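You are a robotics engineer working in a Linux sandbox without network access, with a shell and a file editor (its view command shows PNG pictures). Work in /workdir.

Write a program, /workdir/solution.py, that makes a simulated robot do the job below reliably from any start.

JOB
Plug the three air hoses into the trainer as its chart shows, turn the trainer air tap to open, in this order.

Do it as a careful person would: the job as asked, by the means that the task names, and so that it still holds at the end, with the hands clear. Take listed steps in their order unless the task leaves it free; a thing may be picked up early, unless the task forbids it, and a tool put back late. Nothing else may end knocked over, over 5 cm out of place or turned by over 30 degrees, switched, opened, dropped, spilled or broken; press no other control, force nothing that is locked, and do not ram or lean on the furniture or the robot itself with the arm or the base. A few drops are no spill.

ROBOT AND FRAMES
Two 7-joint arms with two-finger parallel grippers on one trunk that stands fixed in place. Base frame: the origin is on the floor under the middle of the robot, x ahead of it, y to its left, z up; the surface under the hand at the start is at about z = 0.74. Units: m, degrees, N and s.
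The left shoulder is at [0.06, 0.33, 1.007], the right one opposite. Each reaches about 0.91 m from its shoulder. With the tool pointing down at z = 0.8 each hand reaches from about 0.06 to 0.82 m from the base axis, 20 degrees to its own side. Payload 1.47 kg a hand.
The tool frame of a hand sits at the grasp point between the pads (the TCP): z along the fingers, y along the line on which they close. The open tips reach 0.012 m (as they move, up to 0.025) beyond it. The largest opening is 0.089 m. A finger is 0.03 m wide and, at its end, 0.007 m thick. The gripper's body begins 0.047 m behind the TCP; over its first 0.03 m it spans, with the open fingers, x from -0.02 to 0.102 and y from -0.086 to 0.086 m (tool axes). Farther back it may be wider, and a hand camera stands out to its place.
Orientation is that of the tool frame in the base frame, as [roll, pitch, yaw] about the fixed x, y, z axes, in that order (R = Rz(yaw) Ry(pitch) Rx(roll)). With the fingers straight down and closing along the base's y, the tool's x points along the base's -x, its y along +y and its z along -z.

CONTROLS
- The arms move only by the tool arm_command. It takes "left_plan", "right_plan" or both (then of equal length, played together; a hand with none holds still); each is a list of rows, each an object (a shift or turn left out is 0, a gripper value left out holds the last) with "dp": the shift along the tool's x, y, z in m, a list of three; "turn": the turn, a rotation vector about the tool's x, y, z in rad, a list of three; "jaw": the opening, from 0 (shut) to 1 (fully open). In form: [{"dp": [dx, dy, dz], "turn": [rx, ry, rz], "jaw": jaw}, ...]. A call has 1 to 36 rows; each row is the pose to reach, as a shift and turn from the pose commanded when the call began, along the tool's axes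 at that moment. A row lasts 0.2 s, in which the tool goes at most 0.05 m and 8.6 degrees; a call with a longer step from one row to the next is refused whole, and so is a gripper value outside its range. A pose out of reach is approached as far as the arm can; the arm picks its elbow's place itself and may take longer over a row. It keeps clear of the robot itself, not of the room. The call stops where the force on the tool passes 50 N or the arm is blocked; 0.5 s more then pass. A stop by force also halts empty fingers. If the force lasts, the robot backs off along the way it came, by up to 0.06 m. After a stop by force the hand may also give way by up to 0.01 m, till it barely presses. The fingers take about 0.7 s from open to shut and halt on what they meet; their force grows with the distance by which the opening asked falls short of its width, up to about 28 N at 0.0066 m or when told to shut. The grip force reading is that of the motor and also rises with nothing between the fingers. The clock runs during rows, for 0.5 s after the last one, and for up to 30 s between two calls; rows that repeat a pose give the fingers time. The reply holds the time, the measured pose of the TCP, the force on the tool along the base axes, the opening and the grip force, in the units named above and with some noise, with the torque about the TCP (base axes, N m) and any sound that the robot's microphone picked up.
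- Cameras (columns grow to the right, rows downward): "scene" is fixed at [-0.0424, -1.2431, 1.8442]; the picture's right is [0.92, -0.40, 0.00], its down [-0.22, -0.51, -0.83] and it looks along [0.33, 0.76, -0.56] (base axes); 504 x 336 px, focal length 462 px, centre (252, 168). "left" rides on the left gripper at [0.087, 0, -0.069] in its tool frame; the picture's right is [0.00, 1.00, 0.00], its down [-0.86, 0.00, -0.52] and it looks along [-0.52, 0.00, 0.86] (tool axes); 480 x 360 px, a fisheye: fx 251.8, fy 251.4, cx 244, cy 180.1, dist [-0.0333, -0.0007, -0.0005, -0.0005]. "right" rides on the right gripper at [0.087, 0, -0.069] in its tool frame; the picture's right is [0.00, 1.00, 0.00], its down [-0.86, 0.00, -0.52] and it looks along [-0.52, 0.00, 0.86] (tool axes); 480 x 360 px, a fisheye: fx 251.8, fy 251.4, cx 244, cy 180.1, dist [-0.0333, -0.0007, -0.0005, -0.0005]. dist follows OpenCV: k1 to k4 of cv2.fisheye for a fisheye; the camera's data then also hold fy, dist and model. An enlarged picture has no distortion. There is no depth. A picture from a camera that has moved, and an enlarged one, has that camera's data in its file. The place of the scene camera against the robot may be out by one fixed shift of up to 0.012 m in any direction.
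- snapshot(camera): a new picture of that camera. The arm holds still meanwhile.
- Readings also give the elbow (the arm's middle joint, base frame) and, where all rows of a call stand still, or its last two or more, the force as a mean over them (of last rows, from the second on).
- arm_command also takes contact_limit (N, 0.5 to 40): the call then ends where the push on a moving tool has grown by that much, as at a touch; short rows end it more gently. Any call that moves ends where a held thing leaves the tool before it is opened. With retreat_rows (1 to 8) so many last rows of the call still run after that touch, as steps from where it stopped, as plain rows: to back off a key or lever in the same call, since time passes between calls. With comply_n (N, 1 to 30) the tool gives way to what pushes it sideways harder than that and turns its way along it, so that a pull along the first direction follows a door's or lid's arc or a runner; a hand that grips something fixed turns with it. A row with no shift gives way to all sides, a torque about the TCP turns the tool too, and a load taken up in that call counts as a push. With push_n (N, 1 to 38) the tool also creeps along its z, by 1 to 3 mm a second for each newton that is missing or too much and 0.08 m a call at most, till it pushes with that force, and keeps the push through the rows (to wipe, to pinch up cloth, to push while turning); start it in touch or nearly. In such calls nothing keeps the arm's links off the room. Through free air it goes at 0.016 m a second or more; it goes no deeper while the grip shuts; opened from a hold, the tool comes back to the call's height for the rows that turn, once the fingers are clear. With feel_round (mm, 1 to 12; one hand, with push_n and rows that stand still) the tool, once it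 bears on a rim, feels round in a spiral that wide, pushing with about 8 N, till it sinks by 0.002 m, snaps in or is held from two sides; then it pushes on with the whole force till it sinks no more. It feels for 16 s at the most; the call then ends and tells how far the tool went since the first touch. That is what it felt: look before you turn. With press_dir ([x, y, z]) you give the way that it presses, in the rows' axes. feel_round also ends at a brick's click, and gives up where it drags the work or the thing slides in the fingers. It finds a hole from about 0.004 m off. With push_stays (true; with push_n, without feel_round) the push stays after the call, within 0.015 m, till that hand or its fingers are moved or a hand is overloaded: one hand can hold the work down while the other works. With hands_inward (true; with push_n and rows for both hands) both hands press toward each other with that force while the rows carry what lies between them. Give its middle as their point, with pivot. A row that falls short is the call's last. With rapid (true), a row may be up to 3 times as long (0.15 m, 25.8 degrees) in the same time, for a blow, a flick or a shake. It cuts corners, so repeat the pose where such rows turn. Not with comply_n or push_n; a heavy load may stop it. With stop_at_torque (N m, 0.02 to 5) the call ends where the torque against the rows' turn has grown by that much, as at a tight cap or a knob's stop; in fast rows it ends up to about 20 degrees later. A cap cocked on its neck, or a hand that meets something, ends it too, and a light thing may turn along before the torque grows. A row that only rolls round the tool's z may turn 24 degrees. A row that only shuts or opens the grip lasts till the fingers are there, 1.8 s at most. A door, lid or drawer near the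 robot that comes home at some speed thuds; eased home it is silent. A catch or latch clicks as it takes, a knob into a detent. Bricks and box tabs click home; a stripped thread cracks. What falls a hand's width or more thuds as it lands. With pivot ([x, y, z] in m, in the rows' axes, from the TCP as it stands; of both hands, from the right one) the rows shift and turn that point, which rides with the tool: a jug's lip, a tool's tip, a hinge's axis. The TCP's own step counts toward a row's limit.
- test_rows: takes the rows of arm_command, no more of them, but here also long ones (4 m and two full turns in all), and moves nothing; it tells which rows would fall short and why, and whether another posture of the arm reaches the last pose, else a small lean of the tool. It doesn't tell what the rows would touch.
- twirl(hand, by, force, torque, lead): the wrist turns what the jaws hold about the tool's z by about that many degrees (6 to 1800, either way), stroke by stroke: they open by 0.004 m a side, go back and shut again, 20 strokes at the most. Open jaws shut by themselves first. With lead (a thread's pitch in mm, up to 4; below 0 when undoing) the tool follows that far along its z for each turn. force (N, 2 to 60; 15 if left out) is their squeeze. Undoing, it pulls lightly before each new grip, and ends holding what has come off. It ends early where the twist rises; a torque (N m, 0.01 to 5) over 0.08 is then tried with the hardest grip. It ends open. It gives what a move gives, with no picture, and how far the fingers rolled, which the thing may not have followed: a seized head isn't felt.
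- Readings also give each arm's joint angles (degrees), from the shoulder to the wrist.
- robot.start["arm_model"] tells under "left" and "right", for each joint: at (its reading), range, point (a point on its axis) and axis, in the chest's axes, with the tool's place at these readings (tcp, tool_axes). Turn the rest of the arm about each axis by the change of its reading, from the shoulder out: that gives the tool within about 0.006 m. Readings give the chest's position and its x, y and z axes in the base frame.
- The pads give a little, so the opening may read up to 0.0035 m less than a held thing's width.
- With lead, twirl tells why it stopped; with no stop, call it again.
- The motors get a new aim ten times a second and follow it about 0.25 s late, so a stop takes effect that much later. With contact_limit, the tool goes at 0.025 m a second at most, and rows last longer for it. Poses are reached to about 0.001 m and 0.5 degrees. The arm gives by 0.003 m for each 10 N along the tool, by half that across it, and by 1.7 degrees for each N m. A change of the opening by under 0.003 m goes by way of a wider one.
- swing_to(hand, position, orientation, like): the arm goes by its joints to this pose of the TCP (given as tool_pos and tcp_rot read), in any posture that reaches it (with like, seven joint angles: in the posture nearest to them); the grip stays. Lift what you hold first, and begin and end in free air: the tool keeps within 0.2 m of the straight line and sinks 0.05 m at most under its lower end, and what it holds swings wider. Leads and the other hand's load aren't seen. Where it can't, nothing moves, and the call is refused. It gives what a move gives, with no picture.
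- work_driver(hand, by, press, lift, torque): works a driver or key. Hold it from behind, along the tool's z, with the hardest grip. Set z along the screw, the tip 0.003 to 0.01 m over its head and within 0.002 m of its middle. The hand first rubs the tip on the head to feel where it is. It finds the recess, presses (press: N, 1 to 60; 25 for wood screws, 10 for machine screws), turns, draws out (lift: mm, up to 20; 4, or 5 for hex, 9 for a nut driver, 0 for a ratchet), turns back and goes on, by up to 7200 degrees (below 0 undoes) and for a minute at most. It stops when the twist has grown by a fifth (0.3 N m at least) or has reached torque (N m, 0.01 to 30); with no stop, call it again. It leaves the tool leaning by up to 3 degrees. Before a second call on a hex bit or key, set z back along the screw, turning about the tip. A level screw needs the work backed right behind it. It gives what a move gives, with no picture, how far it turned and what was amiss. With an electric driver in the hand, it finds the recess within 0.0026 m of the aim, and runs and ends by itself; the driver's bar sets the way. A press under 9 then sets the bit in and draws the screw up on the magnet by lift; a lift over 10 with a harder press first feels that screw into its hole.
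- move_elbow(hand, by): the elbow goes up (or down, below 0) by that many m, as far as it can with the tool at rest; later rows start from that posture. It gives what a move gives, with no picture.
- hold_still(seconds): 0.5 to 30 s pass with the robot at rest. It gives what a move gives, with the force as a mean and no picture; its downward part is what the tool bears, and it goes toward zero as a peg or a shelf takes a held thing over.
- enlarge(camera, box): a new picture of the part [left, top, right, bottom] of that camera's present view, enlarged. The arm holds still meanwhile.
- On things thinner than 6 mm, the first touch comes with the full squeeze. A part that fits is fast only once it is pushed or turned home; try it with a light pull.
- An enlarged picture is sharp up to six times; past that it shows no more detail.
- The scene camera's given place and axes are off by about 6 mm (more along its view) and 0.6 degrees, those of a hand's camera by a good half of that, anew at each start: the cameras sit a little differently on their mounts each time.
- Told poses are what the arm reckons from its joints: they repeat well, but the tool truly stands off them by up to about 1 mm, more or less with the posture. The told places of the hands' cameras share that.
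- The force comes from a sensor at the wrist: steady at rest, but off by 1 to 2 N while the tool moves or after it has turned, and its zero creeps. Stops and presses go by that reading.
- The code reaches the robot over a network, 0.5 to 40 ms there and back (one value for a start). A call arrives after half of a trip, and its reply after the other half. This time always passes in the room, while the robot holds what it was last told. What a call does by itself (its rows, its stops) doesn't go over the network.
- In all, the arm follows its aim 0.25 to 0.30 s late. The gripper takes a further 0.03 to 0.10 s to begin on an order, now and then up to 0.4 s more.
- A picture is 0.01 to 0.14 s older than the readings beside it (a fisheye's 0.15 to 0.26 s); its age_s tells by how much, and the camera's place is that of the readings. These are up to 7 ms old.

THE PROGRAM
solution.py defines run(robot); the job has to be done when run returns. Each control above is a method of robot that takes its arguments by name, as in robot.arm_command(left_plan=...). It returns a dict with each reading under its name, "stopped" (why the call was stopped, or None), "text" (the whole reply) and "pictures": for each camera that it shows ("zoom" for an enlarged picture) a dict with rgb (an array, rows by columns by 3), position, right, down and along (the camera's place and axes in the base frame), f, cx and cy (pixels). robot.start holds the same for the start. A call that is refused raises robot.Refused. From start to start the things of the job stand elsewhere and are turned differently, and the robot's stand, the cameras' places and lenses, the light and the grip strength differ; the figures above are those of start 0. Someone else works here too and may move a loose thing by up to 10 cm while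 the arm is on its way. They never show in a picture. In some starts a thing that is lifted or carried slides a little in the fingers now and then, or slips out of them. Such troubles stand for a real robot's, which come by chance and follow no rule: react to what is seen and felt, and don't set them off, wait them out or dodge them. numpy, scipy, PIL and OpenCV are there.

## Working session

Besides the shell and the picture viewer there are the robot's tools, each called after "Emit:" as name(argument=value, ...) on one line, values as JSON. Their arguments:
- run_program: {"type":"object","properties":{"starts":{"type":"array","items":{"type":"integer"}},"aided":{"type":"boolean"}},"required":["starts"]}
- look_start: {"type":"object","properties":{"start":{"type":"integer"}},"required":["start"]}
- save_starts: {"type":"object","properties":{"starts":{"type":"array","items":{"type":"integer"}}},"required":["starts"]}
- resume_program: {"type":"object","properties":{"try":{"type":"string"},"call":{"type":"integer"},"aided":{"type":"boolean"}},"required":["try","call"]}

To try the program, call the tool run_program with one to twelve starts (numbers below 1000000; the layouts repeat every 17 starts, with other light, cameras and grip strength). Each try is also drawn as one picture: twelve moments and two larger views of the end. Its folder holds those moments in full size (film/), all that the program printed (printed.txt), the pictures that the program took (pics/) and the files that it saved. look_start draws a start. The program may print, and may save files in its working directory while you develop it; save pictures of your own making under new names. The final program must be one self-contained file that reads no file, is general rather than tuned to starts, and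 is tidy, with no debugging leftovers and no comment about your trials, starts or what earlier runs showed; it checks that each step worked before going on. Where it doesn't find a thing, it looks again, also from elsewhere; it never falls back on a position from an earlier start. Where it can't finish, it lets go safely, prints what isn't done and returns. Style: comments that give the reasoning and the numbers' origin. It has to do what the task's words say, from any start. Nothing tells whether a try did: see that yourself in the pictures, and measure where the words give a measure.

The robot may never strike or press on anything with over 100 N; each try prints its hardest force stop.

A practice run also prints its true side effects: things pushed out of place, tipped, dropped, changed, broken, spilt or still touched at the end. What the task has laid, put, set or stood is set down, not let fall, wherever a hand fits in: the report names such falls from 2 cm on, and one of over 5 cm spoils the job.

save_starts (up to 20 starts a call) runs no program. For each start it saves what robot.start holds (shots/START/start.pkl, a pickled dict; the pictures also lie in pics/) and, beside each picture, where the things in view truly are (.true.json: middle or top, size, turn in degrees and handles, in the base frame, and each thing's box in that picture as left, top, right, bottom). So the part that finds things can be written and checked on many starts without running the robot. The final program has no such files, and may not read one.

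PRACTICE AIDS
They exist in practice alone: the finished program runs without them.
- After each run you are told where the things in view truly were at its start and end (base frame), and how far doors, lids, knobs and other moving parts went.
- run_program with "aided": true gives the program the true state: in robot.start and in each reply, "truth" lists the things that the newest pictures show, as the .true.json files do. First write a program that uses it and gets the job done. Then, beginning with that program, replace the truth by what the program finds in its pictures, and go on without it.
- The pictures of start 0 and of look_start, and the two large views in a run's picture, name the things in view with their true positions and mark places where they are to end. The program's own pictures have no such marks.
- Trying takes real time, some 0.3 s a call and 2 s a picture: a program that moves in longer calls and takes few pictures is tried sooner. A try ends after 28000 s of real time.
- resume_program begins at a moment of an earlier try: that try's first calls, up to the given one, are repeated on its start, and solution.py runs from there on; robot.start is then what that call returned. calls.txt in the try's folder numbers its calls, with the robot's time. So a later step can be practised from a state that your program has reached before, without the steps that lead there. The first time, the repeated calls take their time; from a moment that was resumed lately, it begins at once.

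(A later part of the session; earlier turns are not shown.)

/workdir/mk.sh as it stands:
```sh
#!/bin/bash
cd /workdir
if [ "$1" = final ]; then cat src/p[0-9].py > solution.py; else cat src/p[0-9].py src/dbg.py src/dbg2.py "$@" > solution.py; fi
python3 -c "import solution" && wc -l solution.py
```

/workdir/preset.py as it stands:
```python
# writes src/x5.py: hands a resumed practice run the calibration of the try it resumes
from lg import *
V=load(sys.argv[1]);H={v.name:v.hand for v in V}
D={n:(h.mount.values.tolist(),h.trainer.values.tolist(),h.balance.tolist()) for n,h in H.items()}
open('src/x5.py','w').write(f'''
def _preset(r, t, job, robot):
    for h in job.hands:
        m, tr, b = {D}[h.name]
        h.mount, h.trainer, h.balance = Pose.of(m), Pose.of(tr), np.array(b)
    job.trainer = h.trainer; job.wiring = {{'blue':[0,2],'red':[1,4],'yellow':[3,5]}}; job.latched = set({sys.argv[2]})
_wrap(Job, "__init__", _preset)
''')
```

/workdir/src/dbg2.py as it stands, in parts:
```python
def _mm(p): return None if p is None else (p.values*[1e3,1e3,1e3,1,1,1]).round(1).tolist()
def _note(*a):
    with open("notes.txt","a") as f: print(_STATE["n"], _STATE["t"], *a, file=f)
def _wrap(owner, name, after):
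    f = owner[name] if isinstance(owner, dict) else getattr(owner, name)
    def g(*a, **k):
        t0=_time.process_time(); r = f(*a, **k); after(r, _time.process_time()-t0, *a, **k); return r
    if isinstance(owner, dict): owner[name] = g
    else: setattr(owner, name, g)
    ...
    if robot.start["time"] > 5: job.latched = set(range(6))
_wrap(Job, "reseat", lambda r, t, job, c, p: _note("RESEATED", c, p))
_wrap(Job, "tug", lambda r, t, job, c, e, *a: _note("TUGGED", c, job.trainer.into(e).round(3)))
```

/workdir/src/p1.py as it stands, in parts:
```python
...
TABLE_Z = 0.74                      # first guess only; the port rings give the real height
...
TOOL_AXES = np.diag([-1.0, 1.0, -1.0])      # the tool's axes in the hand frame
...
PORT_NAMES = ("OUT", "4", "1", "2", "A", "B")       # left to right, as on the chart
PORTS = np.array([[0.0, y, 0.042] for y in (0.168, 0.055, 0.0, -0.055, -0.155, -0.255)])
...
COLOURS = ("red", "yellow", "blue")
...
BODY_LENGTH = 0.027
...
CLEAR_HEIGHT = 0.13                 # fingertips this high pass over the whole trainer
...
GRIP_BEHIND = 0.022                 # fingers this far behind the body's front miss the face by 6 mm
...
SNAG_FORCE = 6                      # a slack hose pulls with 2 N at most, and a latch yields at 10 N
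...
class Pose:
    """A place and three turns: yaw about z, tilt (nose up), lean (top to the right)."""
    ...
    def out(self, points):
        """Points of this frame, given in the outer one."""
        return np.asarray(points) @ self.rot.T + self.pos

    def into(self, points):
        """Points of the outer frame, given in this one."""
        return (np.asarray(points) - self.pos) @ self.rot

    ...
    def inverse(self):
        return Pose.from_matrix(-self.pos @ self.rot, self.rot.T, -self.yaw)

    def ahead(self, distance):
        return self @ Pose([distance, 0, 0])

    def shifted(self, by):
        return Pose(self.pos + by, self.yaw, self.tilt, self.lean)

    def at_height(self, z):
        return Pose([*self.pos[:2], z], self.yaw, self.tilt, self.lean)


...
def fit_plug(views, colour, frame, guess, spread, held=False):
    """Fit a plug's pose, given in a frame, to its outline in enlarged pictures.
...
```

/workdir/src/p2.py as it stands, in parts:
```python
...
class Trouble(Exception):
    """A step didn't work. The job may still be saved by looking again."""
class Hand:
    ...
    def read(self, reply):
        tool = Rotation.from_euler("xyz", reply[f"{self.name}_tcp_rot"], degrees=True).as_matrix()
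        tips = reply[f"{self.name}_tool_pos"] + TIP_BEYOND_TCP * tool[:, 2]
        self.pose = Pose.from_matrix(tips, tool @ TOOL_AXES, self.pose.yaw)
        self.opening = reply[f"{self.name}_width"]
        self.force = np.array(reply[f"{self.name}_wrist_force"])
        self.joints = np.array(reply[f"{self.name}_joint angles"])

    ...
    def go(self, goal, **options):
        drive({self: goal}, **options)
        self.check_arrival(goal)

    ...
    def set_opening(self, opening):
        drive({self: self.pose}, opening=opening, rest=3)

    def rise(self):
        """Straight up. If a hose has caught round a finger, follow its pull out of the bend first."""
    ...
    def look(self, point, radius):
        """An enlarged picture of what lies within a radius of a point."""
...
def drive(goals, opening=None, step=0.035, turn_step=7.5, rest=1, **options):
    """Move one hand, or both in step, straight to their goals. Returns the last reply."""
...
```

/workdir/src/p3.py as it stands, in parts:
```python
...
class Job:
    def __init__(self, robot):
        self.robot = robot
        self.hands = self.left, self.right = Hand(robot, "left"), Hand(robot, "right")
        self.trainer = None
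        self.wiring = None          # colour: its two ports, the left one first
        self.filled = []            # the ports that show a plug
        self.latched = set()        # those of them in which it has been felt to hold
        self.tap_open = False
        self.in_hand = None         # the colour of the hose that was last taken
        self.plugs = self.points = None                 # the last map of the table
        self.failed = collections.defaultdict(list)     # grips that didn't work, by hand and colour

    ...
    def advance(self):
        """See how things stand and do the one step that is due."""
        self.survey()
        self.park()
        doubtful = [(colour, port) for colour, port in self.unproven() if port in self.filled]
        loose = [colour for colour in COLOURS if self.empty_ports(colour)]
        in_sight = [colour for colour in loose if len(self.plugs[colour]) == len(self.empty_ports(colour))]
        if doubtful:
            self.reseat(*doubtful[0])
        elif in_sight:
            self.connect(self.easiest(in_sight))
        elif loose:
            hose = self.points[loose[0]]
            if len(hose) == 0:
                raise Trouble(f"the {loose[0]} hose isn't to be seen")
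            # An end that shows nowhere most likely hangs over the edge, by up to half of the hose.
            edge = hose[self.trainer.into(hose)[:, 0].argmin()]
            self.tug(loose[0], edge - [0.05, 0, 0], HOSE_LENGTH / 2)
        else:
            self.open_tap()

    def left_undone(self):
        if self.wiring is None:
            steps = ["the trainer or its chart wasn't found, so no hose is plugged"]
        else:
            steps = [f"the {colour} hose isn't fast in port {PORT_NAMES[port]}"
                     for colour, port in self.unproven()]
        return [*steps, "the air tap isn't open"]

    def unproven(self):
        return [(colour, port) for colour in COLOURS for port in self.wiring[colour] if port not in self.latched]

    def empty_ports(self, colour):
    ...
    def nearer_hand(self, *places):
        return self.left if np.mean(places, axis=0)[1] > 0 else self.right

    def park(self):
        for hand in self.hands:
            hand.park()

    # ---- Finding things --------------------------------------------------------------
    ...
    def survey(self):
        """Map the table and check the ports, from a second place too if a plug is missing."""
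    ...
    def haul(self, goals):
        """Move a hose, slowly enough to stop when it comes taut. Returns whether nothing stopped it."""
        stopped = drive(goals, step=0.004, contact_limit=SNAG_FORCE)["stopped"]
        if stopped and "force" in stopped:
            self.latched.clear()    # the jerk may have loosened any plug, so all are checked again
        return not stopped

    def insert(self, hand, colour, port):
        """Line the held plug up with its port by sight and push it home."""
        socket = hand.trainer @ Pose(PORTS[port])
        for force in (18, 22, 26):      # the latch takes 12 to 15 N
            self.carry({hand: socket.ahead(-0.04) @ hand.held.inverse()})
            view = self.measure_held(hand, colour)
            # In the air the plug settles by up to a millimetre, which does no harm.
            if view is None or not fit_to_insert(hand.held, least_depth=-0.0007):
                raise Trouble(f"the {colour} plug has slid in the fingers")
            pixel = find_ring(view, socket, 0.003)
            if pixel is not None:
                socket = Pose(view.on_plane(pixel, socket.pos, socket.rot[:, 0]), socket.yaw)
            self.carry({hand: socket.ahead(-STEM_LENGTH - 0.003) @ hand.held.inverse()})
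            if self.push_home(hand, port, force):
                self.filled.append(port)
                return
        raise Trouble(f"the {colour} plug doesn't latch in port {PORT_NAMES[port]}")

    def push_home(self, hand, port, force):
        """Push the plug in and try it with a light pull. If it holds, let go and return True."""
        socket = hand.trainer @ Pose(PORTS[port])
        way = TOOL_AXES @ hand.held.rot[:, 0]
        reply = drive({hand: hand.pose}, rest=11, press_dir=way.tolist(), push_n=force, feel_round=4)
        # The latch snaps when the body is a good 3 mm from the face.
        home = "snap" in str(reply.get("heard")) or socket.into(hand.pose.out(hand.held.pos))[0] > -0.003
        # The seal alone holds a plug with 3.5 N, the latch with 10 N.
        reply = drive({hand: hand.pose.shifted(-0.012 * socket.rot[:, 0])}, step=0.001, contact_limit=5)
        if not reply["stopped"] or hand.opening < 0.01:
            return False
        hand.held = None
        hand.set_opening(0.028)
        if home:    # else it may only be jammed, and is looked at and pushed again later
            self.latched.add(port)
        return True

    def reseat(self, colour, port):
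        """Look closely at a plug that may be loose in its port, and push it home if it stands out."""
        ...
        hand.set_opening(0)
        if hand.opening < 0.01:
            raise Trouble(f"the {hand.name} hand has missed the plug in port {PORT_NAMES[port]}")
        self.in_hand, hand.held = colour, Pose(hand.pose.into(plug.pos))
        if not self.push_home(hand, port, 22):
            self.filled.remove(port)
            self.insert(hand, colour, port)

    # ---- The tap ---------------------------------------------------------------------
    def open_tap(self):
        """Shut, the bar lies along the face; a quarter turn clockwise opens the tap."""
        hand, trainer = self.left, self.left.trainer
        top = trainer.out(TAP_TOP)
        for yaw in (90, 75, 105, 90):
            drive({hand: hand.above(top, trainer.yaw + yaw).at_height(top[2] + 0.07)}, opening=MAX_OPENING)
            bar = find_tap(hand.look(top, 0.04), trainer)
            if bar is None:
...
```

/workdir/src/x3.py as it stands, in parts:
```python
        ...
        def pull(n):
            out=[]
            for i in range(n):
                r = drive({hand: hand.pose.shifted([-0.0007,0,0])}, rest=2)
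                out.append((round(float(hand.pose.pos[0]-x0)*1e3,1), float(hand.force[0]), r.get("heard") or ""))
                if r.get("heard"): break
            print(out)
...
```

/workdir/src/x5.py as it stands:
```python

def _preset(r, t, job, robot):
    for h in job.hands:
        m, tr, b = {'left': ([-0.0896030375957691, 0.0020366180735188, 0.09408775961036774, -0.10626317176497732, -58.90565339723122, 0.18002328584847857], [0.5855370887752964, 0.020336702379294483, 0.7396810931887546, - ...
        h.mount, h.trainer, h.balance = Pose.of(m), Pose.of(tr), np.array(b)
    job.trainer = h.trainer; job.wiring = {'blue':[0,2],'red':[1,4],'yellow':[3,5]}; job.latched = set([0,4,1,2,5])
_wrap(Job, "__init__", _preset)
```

```bash
cd /workdir && ls runs/011_start108 && python3 - <<'E'
p='src/p3.py'
s=open(p).read()
a=s.index("    def push_home(self"); b=s.index("    # ---- The tap")
s=s[:a]+'''    def push_in(self, hand, force):
        """Push the plug in and try it with a light pull. If it holds, let go and return True."""
        way = TOOL_AXES @ hand.held.rot[:, 0]
        drive({hand: hand.pose}, rest=11, press_dir=way.tolist(), push_n=force, feel_round=4)
        # The seal alone holds a plug with 3.5 N, the latch with 10 N.
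        reply = drive({hand: hand.pose.shifted(-0.012 * self.trainer.rot[:, 0])}, step=0.001, contact_limit=5)
        if not reply["stopped"] or hand.opening < 0.01:
            return False
        hand.held = None
        hand.set_opening(0.028)
        return True

    def secure(self, colour, port):
        """Look closely at a plug in its port, and push it home if it stands out.

        One that has slid in the fingers may be wedged short of the latch and still bear the pull.
        """
        hand = self.nearer_hand(self.trainer.out(PORTS[port]))
        self.park(but=hand)
        socket = hand.trainer @ Pose(PORTS[port])
        fingers = Pose([-GRIP_BEHIND, 0, -0.005])
        guess = socket.ahead(-0.003)
        for force in (22, 26):
            hand.rise()
            hand.go((guess @ fingers).at_height(TABLE_Z + CLEAR_HEIGHT), opening=0.05)
            plug, quality = fit_plug([hand.look(guess.ahead(-BODY_LENGTH / 2).pos, 0.04)], colour,
                                     Pose([0, 0, 0]), guess, [0.006, 0.001, 0.0005, 3, 3, 3])
            if quality < 0.35:
                plug = guess
            elif socket.into(plug.pos)[0] > -0.0018:        # a plug that is home shows a gap of 1 mm
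                break
            hand.set_opening(0.024)
            hand.go(Pose(plug.pos, socket.yaw) @ fingers, contact_limit=5)
            hand.set_opening(0)
            if hand.opening < 0.01:
                raise Trouble(f"the {hand.name} hand has missed the plug in port {PORT_NAMES[port]}")
            self.in_hand, hand.held = colour, Pose(hand.pose.into(plug.pos))
            if not self.push_in(hand, force):
                self.filled.remove(port)
                self.insert(hand, colour, port)
        self.latched.add(port)

'''+s[b:]
s=s.replace("if self.push_home(hand, port, force):","if self.push_in(hand, force):")
s=s.replace('''        stopped = drive(goals, step=0.004, contact_limit=SNAG_FORCE)["stopped"]
        if stopped and "force" in stopped:
            self.latched.clear()    # the jerk may have loosened any plug, so all are checked again
        return not stopped
''','''        self.latched.clear()    # it may pull at any plug, so all have to be looked at again
        return not drive(goals, step=0.004, contact_limit=SNAG_FORCE)["stopped"]
''')
s=s.replace("# those of them in which it has been felt to hold","# those of them in which it is known to be home")
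s=s.replace('''        self.survey()
        self.park()
        doubtful = [(colour, port) for colour, port in self.unproven() if port in self.filled]
''','''        self.survey()
        for port, colour in self.unproven():
            if port in self.filled:
                self.secure(colour, port)
        self.park()
''')
s=s.replace('''        if doubtful:
            self.reseat(*doubtful[0])
        elif in_sight:''','''        if in_sight:''')
s=s.replace('''        else:
            self.open_tap()
''','''        elif not self.unproven():
            self.open_tap()
''')
s=s.replace("for colour, port in self.unproven()]","for port, colour in self.unproven()]")
s=s.replace('''        return [(colour, port) for colour in COLOURS for port in self.wiring[colour] if port not in self.latched]
''','''        return sorted((port, colour) for colour in COLOURS for port in self.wiring[colour]
                      if port not in self.latched)
''')
s=s.replace('''    def park(self):
        for hand in self.hands:
            hand.park()
''','''    def park(self, but=None):
        for hand in self.hands:
            if hand is not but:
                hand.park()
''')
open(p,'w').write(s)
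p='src/dbg2.py'
s=open(p).read()
s=s.replace('_wrap(Job, "reseat", lambda r, t, job, c, p: _note("RESEATED", c, p))','''_wrap(globals(), "fit_plug", lambda r, t, views, colour, frame, guess, spread, **k: spread[0] == 0.006 and _note("  GAP", colour, _mm(guess.ahead(0.003).inverse() @ r[0]), round(r[1], 2)))''')
open(p,'w').write(s)
E
python3 preset.py 024_start143 "[]" && ./mk.sh src/x5.py; grep -n "523.5 s" runs/024_start143/calls.txt; grep -n "448.2 s" runs/024_start144/calls.txt
```

```text
calls.txt
film
film.png
log.pkl
moves.txt
notes.txt
pics
printed.txt
solution.py
1298 solution.py
305:305 523.5 s arm_command
265:265 448.2 s arm_command
```

Emit:
resume_program(try="024_start143", call=305)

```text
start 143: the program ran to its end; ended at 620 s after 60 calls; force stops 0; side effects: none; picture: runs/025_start143/film.png
truly, at the start (base frame, m): blue air hose middle [0.328, 0.03, 0.743]; blue hose plug middle [0.319, 0.269, 0.747], turned -1.0 degrees; blue hose plug middle [0.316, -0.207, 0.747], turned -8.0 degrees; red air hose middle [0.375, 0.108, 0.743]; red hose plug middle [0.345, 0.345, 0.747], turned 7.0 degrees; red hose plug middle [0.402, -0.13, 0.747], turned 7.0 degrees; yellow air hose middle [0.313, -0.043, 0.744]; yellow hose plug middle [0.273, 0.19, 0.747], turned 7.0 degrees; yellow hose plug middle [0.356, -0.275, 0.747], turned 2.0 degrees; trainer air tap middle [0.476, 0.275, 0.828], turned to -0.0 degrees (shut 0.0, open 90.0)
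truly, at the end (base frame, m): blue air hose middle [0.347, 0.105, 0.759]; blue hose plug middle [0.424, 0.238, 0.782], turned -90.0 degrees; blue hose plug middle [0.424, 0.07, 0.783], turned 91.0 degrees; red air hose middle [0.355, 0.03, 0.759]; red hose plug middle [0.424, 0.125, 0.782], turned -90.0 degrees; red hose plug middle [0.424, -0.085, 0.782], turned 90.0 degrees; yellow air hose middle [0.35, -0.085, 0.758]; yellow hose plug middle [0.424, 0.015, 0.783], turned -90.0 degrees; yellow hose plug middle [0.424, -0.185, 0.783], turned 91.0 degrees; trainer air tap middle [0.476, 0.275, 0.828], turned to 89.2 degrees (shut 0.0, open 90.0); red valve middle [0.387, -0.608, 0.771], turned -90.0 degrees; blue valve middle [0.283, -0.608, 0.771], turned -90.0 degrees; blanking block middle [0.387, -0.658, 0.761], turned -90.0 degrees; blue valve middle [0.283, -0.658, 0.771], turned -90.0 degrees; valve board middle [0.335, -0.658, 0.744], turned -90.0 degrees; red valve middle [0.387, -0.708, 0.771], turned -90.0 degrees
truly, parts that move: trainer air tap turns from 0 (shut) to 90 (open) degrees: -0 at the start, -0 to 89.2 on the way, 89.2 at the end; gauge needle turns from 0 (shut) to 243 (open) degrees: -0 at the start, -0 to -0 on the way, -0 at the end
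```

```bash
cd /workdir && grep -v " fit " runs/025_start143/notes.txt | cut -c1-220; python3 preset.py 024_start144 "[]" && ./mk.sh src/x5.py
```

```text
11 538.5 survey [1, 4, 3, 5, 0, 2] {'red': [], 'yellow': [], 'blue': []} 1.5
15 545.0   GAP blue [-1.3, 0.9, 0.2, -0.1, -1.4, -0.5] 0.91
18 548.1   GAP red [-5.6, -0.1, 1.1, 1.8, 0.2, 9.9] 0.87
22 565.5   drive {'push_n': 22} [('left', [4.8, 0.0, 0.0, 0.0, -3.3, -1.1], [0.0, -0.4, -0.1])] stopped in row 12 (left hand): it sank and bears again, or is held fro snap ['the left tool went since the first touch: [0.0
23 567.0   drive {'contact_limit': 5} [('left', [11.9, 0.0, 0.6, -0.0, 0.1, 0.1], [0.1, -0.3, 0.0])] stopped in row 5 (left hand): the force on the tool changed by as much None []
28 575.2   GAP red [-1.2, 0.4, 1.1, 0.1, -0.0, 11.7] 0.92
31 578.0   GAP blue [-1.2, 0.4, 0.7, 0.1, -2.2, 0.3] 0.83
34 580.8   GAP yellow [-1.0, 0.4, 1.0, -0.3, -1.5, 1.9] 0.98
38 588.2   GAP red [-1.0, 0.2, 0.5, -0.2, -0.0, -0.2] 0.98
41 591.0   GAP yellow [-0.7, 0.3, 0.9, 0.6, -0.9, 0.7] 1.0
45 597.8 tap [39.8, 205.3, 100.0, -89.9, -0.0, 0.0]
54 615.2 tap [39.4, 205.7, 100.0, -179.2, -0.0, 0.0]
1298 solution.py
```

Emit:
resume_program(try="024_start144", call=265)

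```text
start 144: the program ran to its end; ended at 539 s after 61 calls; force stops 0; side effects: none; picture: runs/026_start144/film.png
truly, at the start (base frame, m): blue air hose middle [0.335, 0.063, 0.743]; blue hose plug middle [0.343, 0.302, 0.747], turned -2.0 degrees; blue hose plug middle [0.325, -0.176, 0.747], turned -2.0 degrees; red air hose middle [0.396, -0.11, 0.743]; red hose plug middle [0.385, 0.129, 0.747], turned 2.0 degrees; red hose plug middle [0.405, -0.349, 0.747], turned 2.0 degrees; yellow air hose middle [0.292, -0.12, 0.743]; yellow hose plug middle [0.251, 0.116, 0.747], turned 9.0 degrees; yellow hose plug middle [0.329, -0.356, 0.747], turned 9.0 degrees; trainer air tap middle [0.476, 0.125, 0.828], turned to -0.0 degrees (shut 0.0, open 90.0)
truly, at the end (base frame, m): blue air hose middle [0.327, -0.042, 0.763]; blue hose plug middle [0.424, 0.088, 0.782], turned -89.0 degrees; blue hose plug middle [0.424, -0.08, 0.782], turned 91.0 degrees; red air hose middle [0.351, -0.144, 0.76]; red hose plug middle [0.424, -0.025, 0.782], turned -90.0 degrees; red hose plug middle [0.424, -0.235, 0.783], turned 91.0 degrees; yellow air hose middle [0.304, -0.235, 0.761]; yellow hose plug middle [0.424, -0.135, 0.783], turned -89.0 degrees; yellow hose plug middle [0.424, -0.335, 0.783], turned 91.0 degrees; trainer air tap middle [0.476, 0.125, 0.828], turned to 90.0 degrees (shut 0.0, open 90.0); order parts tray middle [0.168, 0.66, 0.904], turned -90.0 degrees; gauge needle middle [0.431, 0.14, 0.783], turned to 243.0 degrees (shut 0.0, open 243.0)
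truly, parts that move: trainer air tap turns from 0 (shut) to 90 (open) degrees: -0 at the start, -0 to 90 on the way, 90 at the end; gauge needle turns from 0 (shut) to 243 (open) degrees: -0 at the start, -0 to 243 on the way, 243 at the end
```

```bash
cd /workdir && grep -v " fit " runs/026_start144/notes.txt | cut -c1-220; grep "INSERTED" runs/011_start108/notes.txt;  python3 preset.py 011_start108 "[]" && ./mk.sh src/x5.py
```

```text
12 463.8 survey [1, 4, 3, 5, 0, 2] {'red': [], 'yellow': [], 'blue': []} 1.4
16 469.6   GAP blue [-1.0, -0.5, 0.2, 0.8, -1.2, 0.8] 0.85
20 477.2   GAP red [-0.9, -0.1, 0.7, -0.4, -0.7, 6.3] 1.0
23 479.8   GAP blue [-1.2, -0.3, 0.6, 0.6, -1.0, 0.3] 0.95
26 482.4   GAP yellow [-3.8, -0.2, 0.8, 0.2, -0.8, 0.7] 1.0
30 495.4   drive {'push_n': 22} [('right', [2.9, 0.2, 0.5, 0.2, -2.2, -0.4], [0.1, 0.0, 0.0])] stopped in row 12 (right hand): it sank and bears again, or is held fr snap ['the right tool went since the first touch: [0.0
31 496.9   drive {'contact_limit': 5} [('right', [11.9, 0.0, 0.3, -0.0, 0.2, 0.1], [0.2, -0.2, 0.1])] stopped in row 5 (right hand): the force on the tool changed by as muc None []
36 504.9   GAP yellow [-1.0, -0.2, 1.3, 0.3, -1.0, 0.4] 1.0
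39 507.7   GAP red [-1.1, -0.0, 1.0, 0.2, -1.3, 0.3] 1.0
42 510.5   GAP yellow [-1.1, 0.1, 0.6, 0.2, -1.0, 0.2] 1.0
46 516.6 tap [40.2, 203.9, 100.0, -89.8, -0.0, 0.0]
55 534.1 tap [39.7, 204.4, 100.0, 179.7, -0.0, 0.0]
123 185.3 INSERTED red 1
134 203.3 INSERTED red 4
183 271.4 INSERTED blue 0
193 288.0 INSERTED blue 2
248 366.8 INSERTED yellow 3
259 386.8 INSERTED yellow 5
1298 solution.py
```

Emit:
resume_program(try="011_start108", call=259)

```text
start 108: the program ran to its end; ended at 456 s after 51 calls; force stops 0; side effects: none; picture: runs/027_start108/film.png
truly, at the start (base frame, m): blue air hose middle [0.407, 0.091, 0.743]; blue hose plug middle [0.415, 0.33, 0.747], turned -1.0 degrees; blue hose plug middle [0.394, -0.148, 0.747], turned -3.0 degrees; red air hose middle [0.437, -0.12, 0.743]; red hose plug middle [0.448, 0.119, 0.747], turned -3.0 degrees; red hose plug middle [0.424, -0.358, 0.747], turned -3.0 degrees; yellow air hose middle [0.358, 0.014, 0.743]; yellow hose plug middle [0.397, 0.249, 0.747], turned -6.0 degrees; yellow hose plug middle [0.309, -0.22, 0.747], turned -12.0 degrees; trainer air tap middle [0.526, 0.175, 0.828], turned to -0.0 degrees (shut 0.0, open 90.0)
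truly, at the end (base frame, m): blue air hose middle [0.374, 0.013, 0.763]; blue hose plug middle [0.474, 0.138, 0.782], turned -90.0 degrees; blue hose plug middle [0.474, -0.03, 0.782], turned 91.0 degrees; red air hose middle [0.397, -0.089, 0.761]; red hose plug middle [0.474, 0.025, 0.782], turned -90.0 degrees; red hose plug middle [0.474, -0.185, 0.782], turned 91.0 degrees; yellow air hose middle [0.354, -0.184, 0.76]; yellow hose plug middle [0.474, -0.085, 0.782], turned -90.0 degrees; yellow hose plug middle [0.474, -0.285, 0.783], turned 91.0 degrees; trainer air tap middle [0.526, 0.175, 0.828], turned to 89.7 degrees (shut 0.0, open 90.0); order parts tray middle [0.218, 0.71, 0.904], turned -90.0 degrees; blue valve middle [0.333, -0.708, 0.771], turned -90.0 degrees; red valve middle [0.437, -0.708, 0.771], turned -90.0 degrees
truly, parts that move: trainer air tap turns from 0 (shut) to 90 (open) degrees: -0 at the start, -0 to 89.7 on the way, 89.7 at the end; gauge needle turns from 0 (shut) to 243 (open) degrees: -0 at the start, -0 to -0 on the way, -0 at the end
```

```bash
cd /workdir && grep -v " fit " runs/027_start108/notes.txt | cut -c1-220; grep "^24[0-9] " runs/011_start108/notes.txt | cut -c1-220; ./mk.sh
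```

```text
12 402.4 survey [1, 4, 3, 5, 0, 2] {'red': [], 'yellow': [], 'blue': []} 1.3
16 408.3   GAP blue [-0.9, 0.0, 0.2, -0.2, -1.5, 1.0] 0.9
19 411.6   GAP red [-1.1, 0.1, 1.2, 0.0, -0.9, 0.0] 0.94
23 419.3   GAP blue [-0.7, 0.0, 0.8, 0.3, -1.5, -0.8] 0.97
26 421.9   GAP yellow [-0.9, -0.0, 1.0, -0.1, -0.5, -0.9] 1.0
29 424.6   GAP red [-0.9, 0.1, 0.9, 0.5, -1.0, 0.7] 1.0
32 427.4   GAP yellow [-1.3, -0.1, 0.9, 0.3, -1.0, 0.4] 1.0
36 433.7 tap [40.3, 204.1, 100.0, -89.9, -0.0, 0.0]
45 451.3 tap [39.9, 204.8, 100.0, -180.0, -0.0, 0.0]
241 353.7   drive {'push_n': 18} [('left', [14.5, 0.2, 0.6, 0.3, -2.2, 0.4], [-0.2, -0.9, -0.9])] stopped in row 12 (left hand): it sank and bears again, or is held fro None ['the left tool went since the first touch: [0
244 356.2   fit 1 yellow {'held': True} [23.1, -0.3, 4.1, -0.2, 0.9, 0.5] 0.9 
244 356.2   ring [-0.  -0.1  0.1]
246 363.6   drive {'push_n': 22} [('left', [18.5, -0.6, -0.7, 0.6, -8.5, 2.2], [-1.2, -0.2, -0.2])] stopped in row 12 (left hand): it sank and bears again, or is held fro snap ['the left tool went since the first touch: 
247 365.3   drive {'contact_limit': 5} [('left', [9.9, -0.2, 1.4, 0.0, 0.3, -0.2], [0.0, 0.0, 0.0])] stopped in row 5 (left hand): the force on the tool changed by as much None []
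248 366.8 INSERTED yellow 3
1291 solution.py
```

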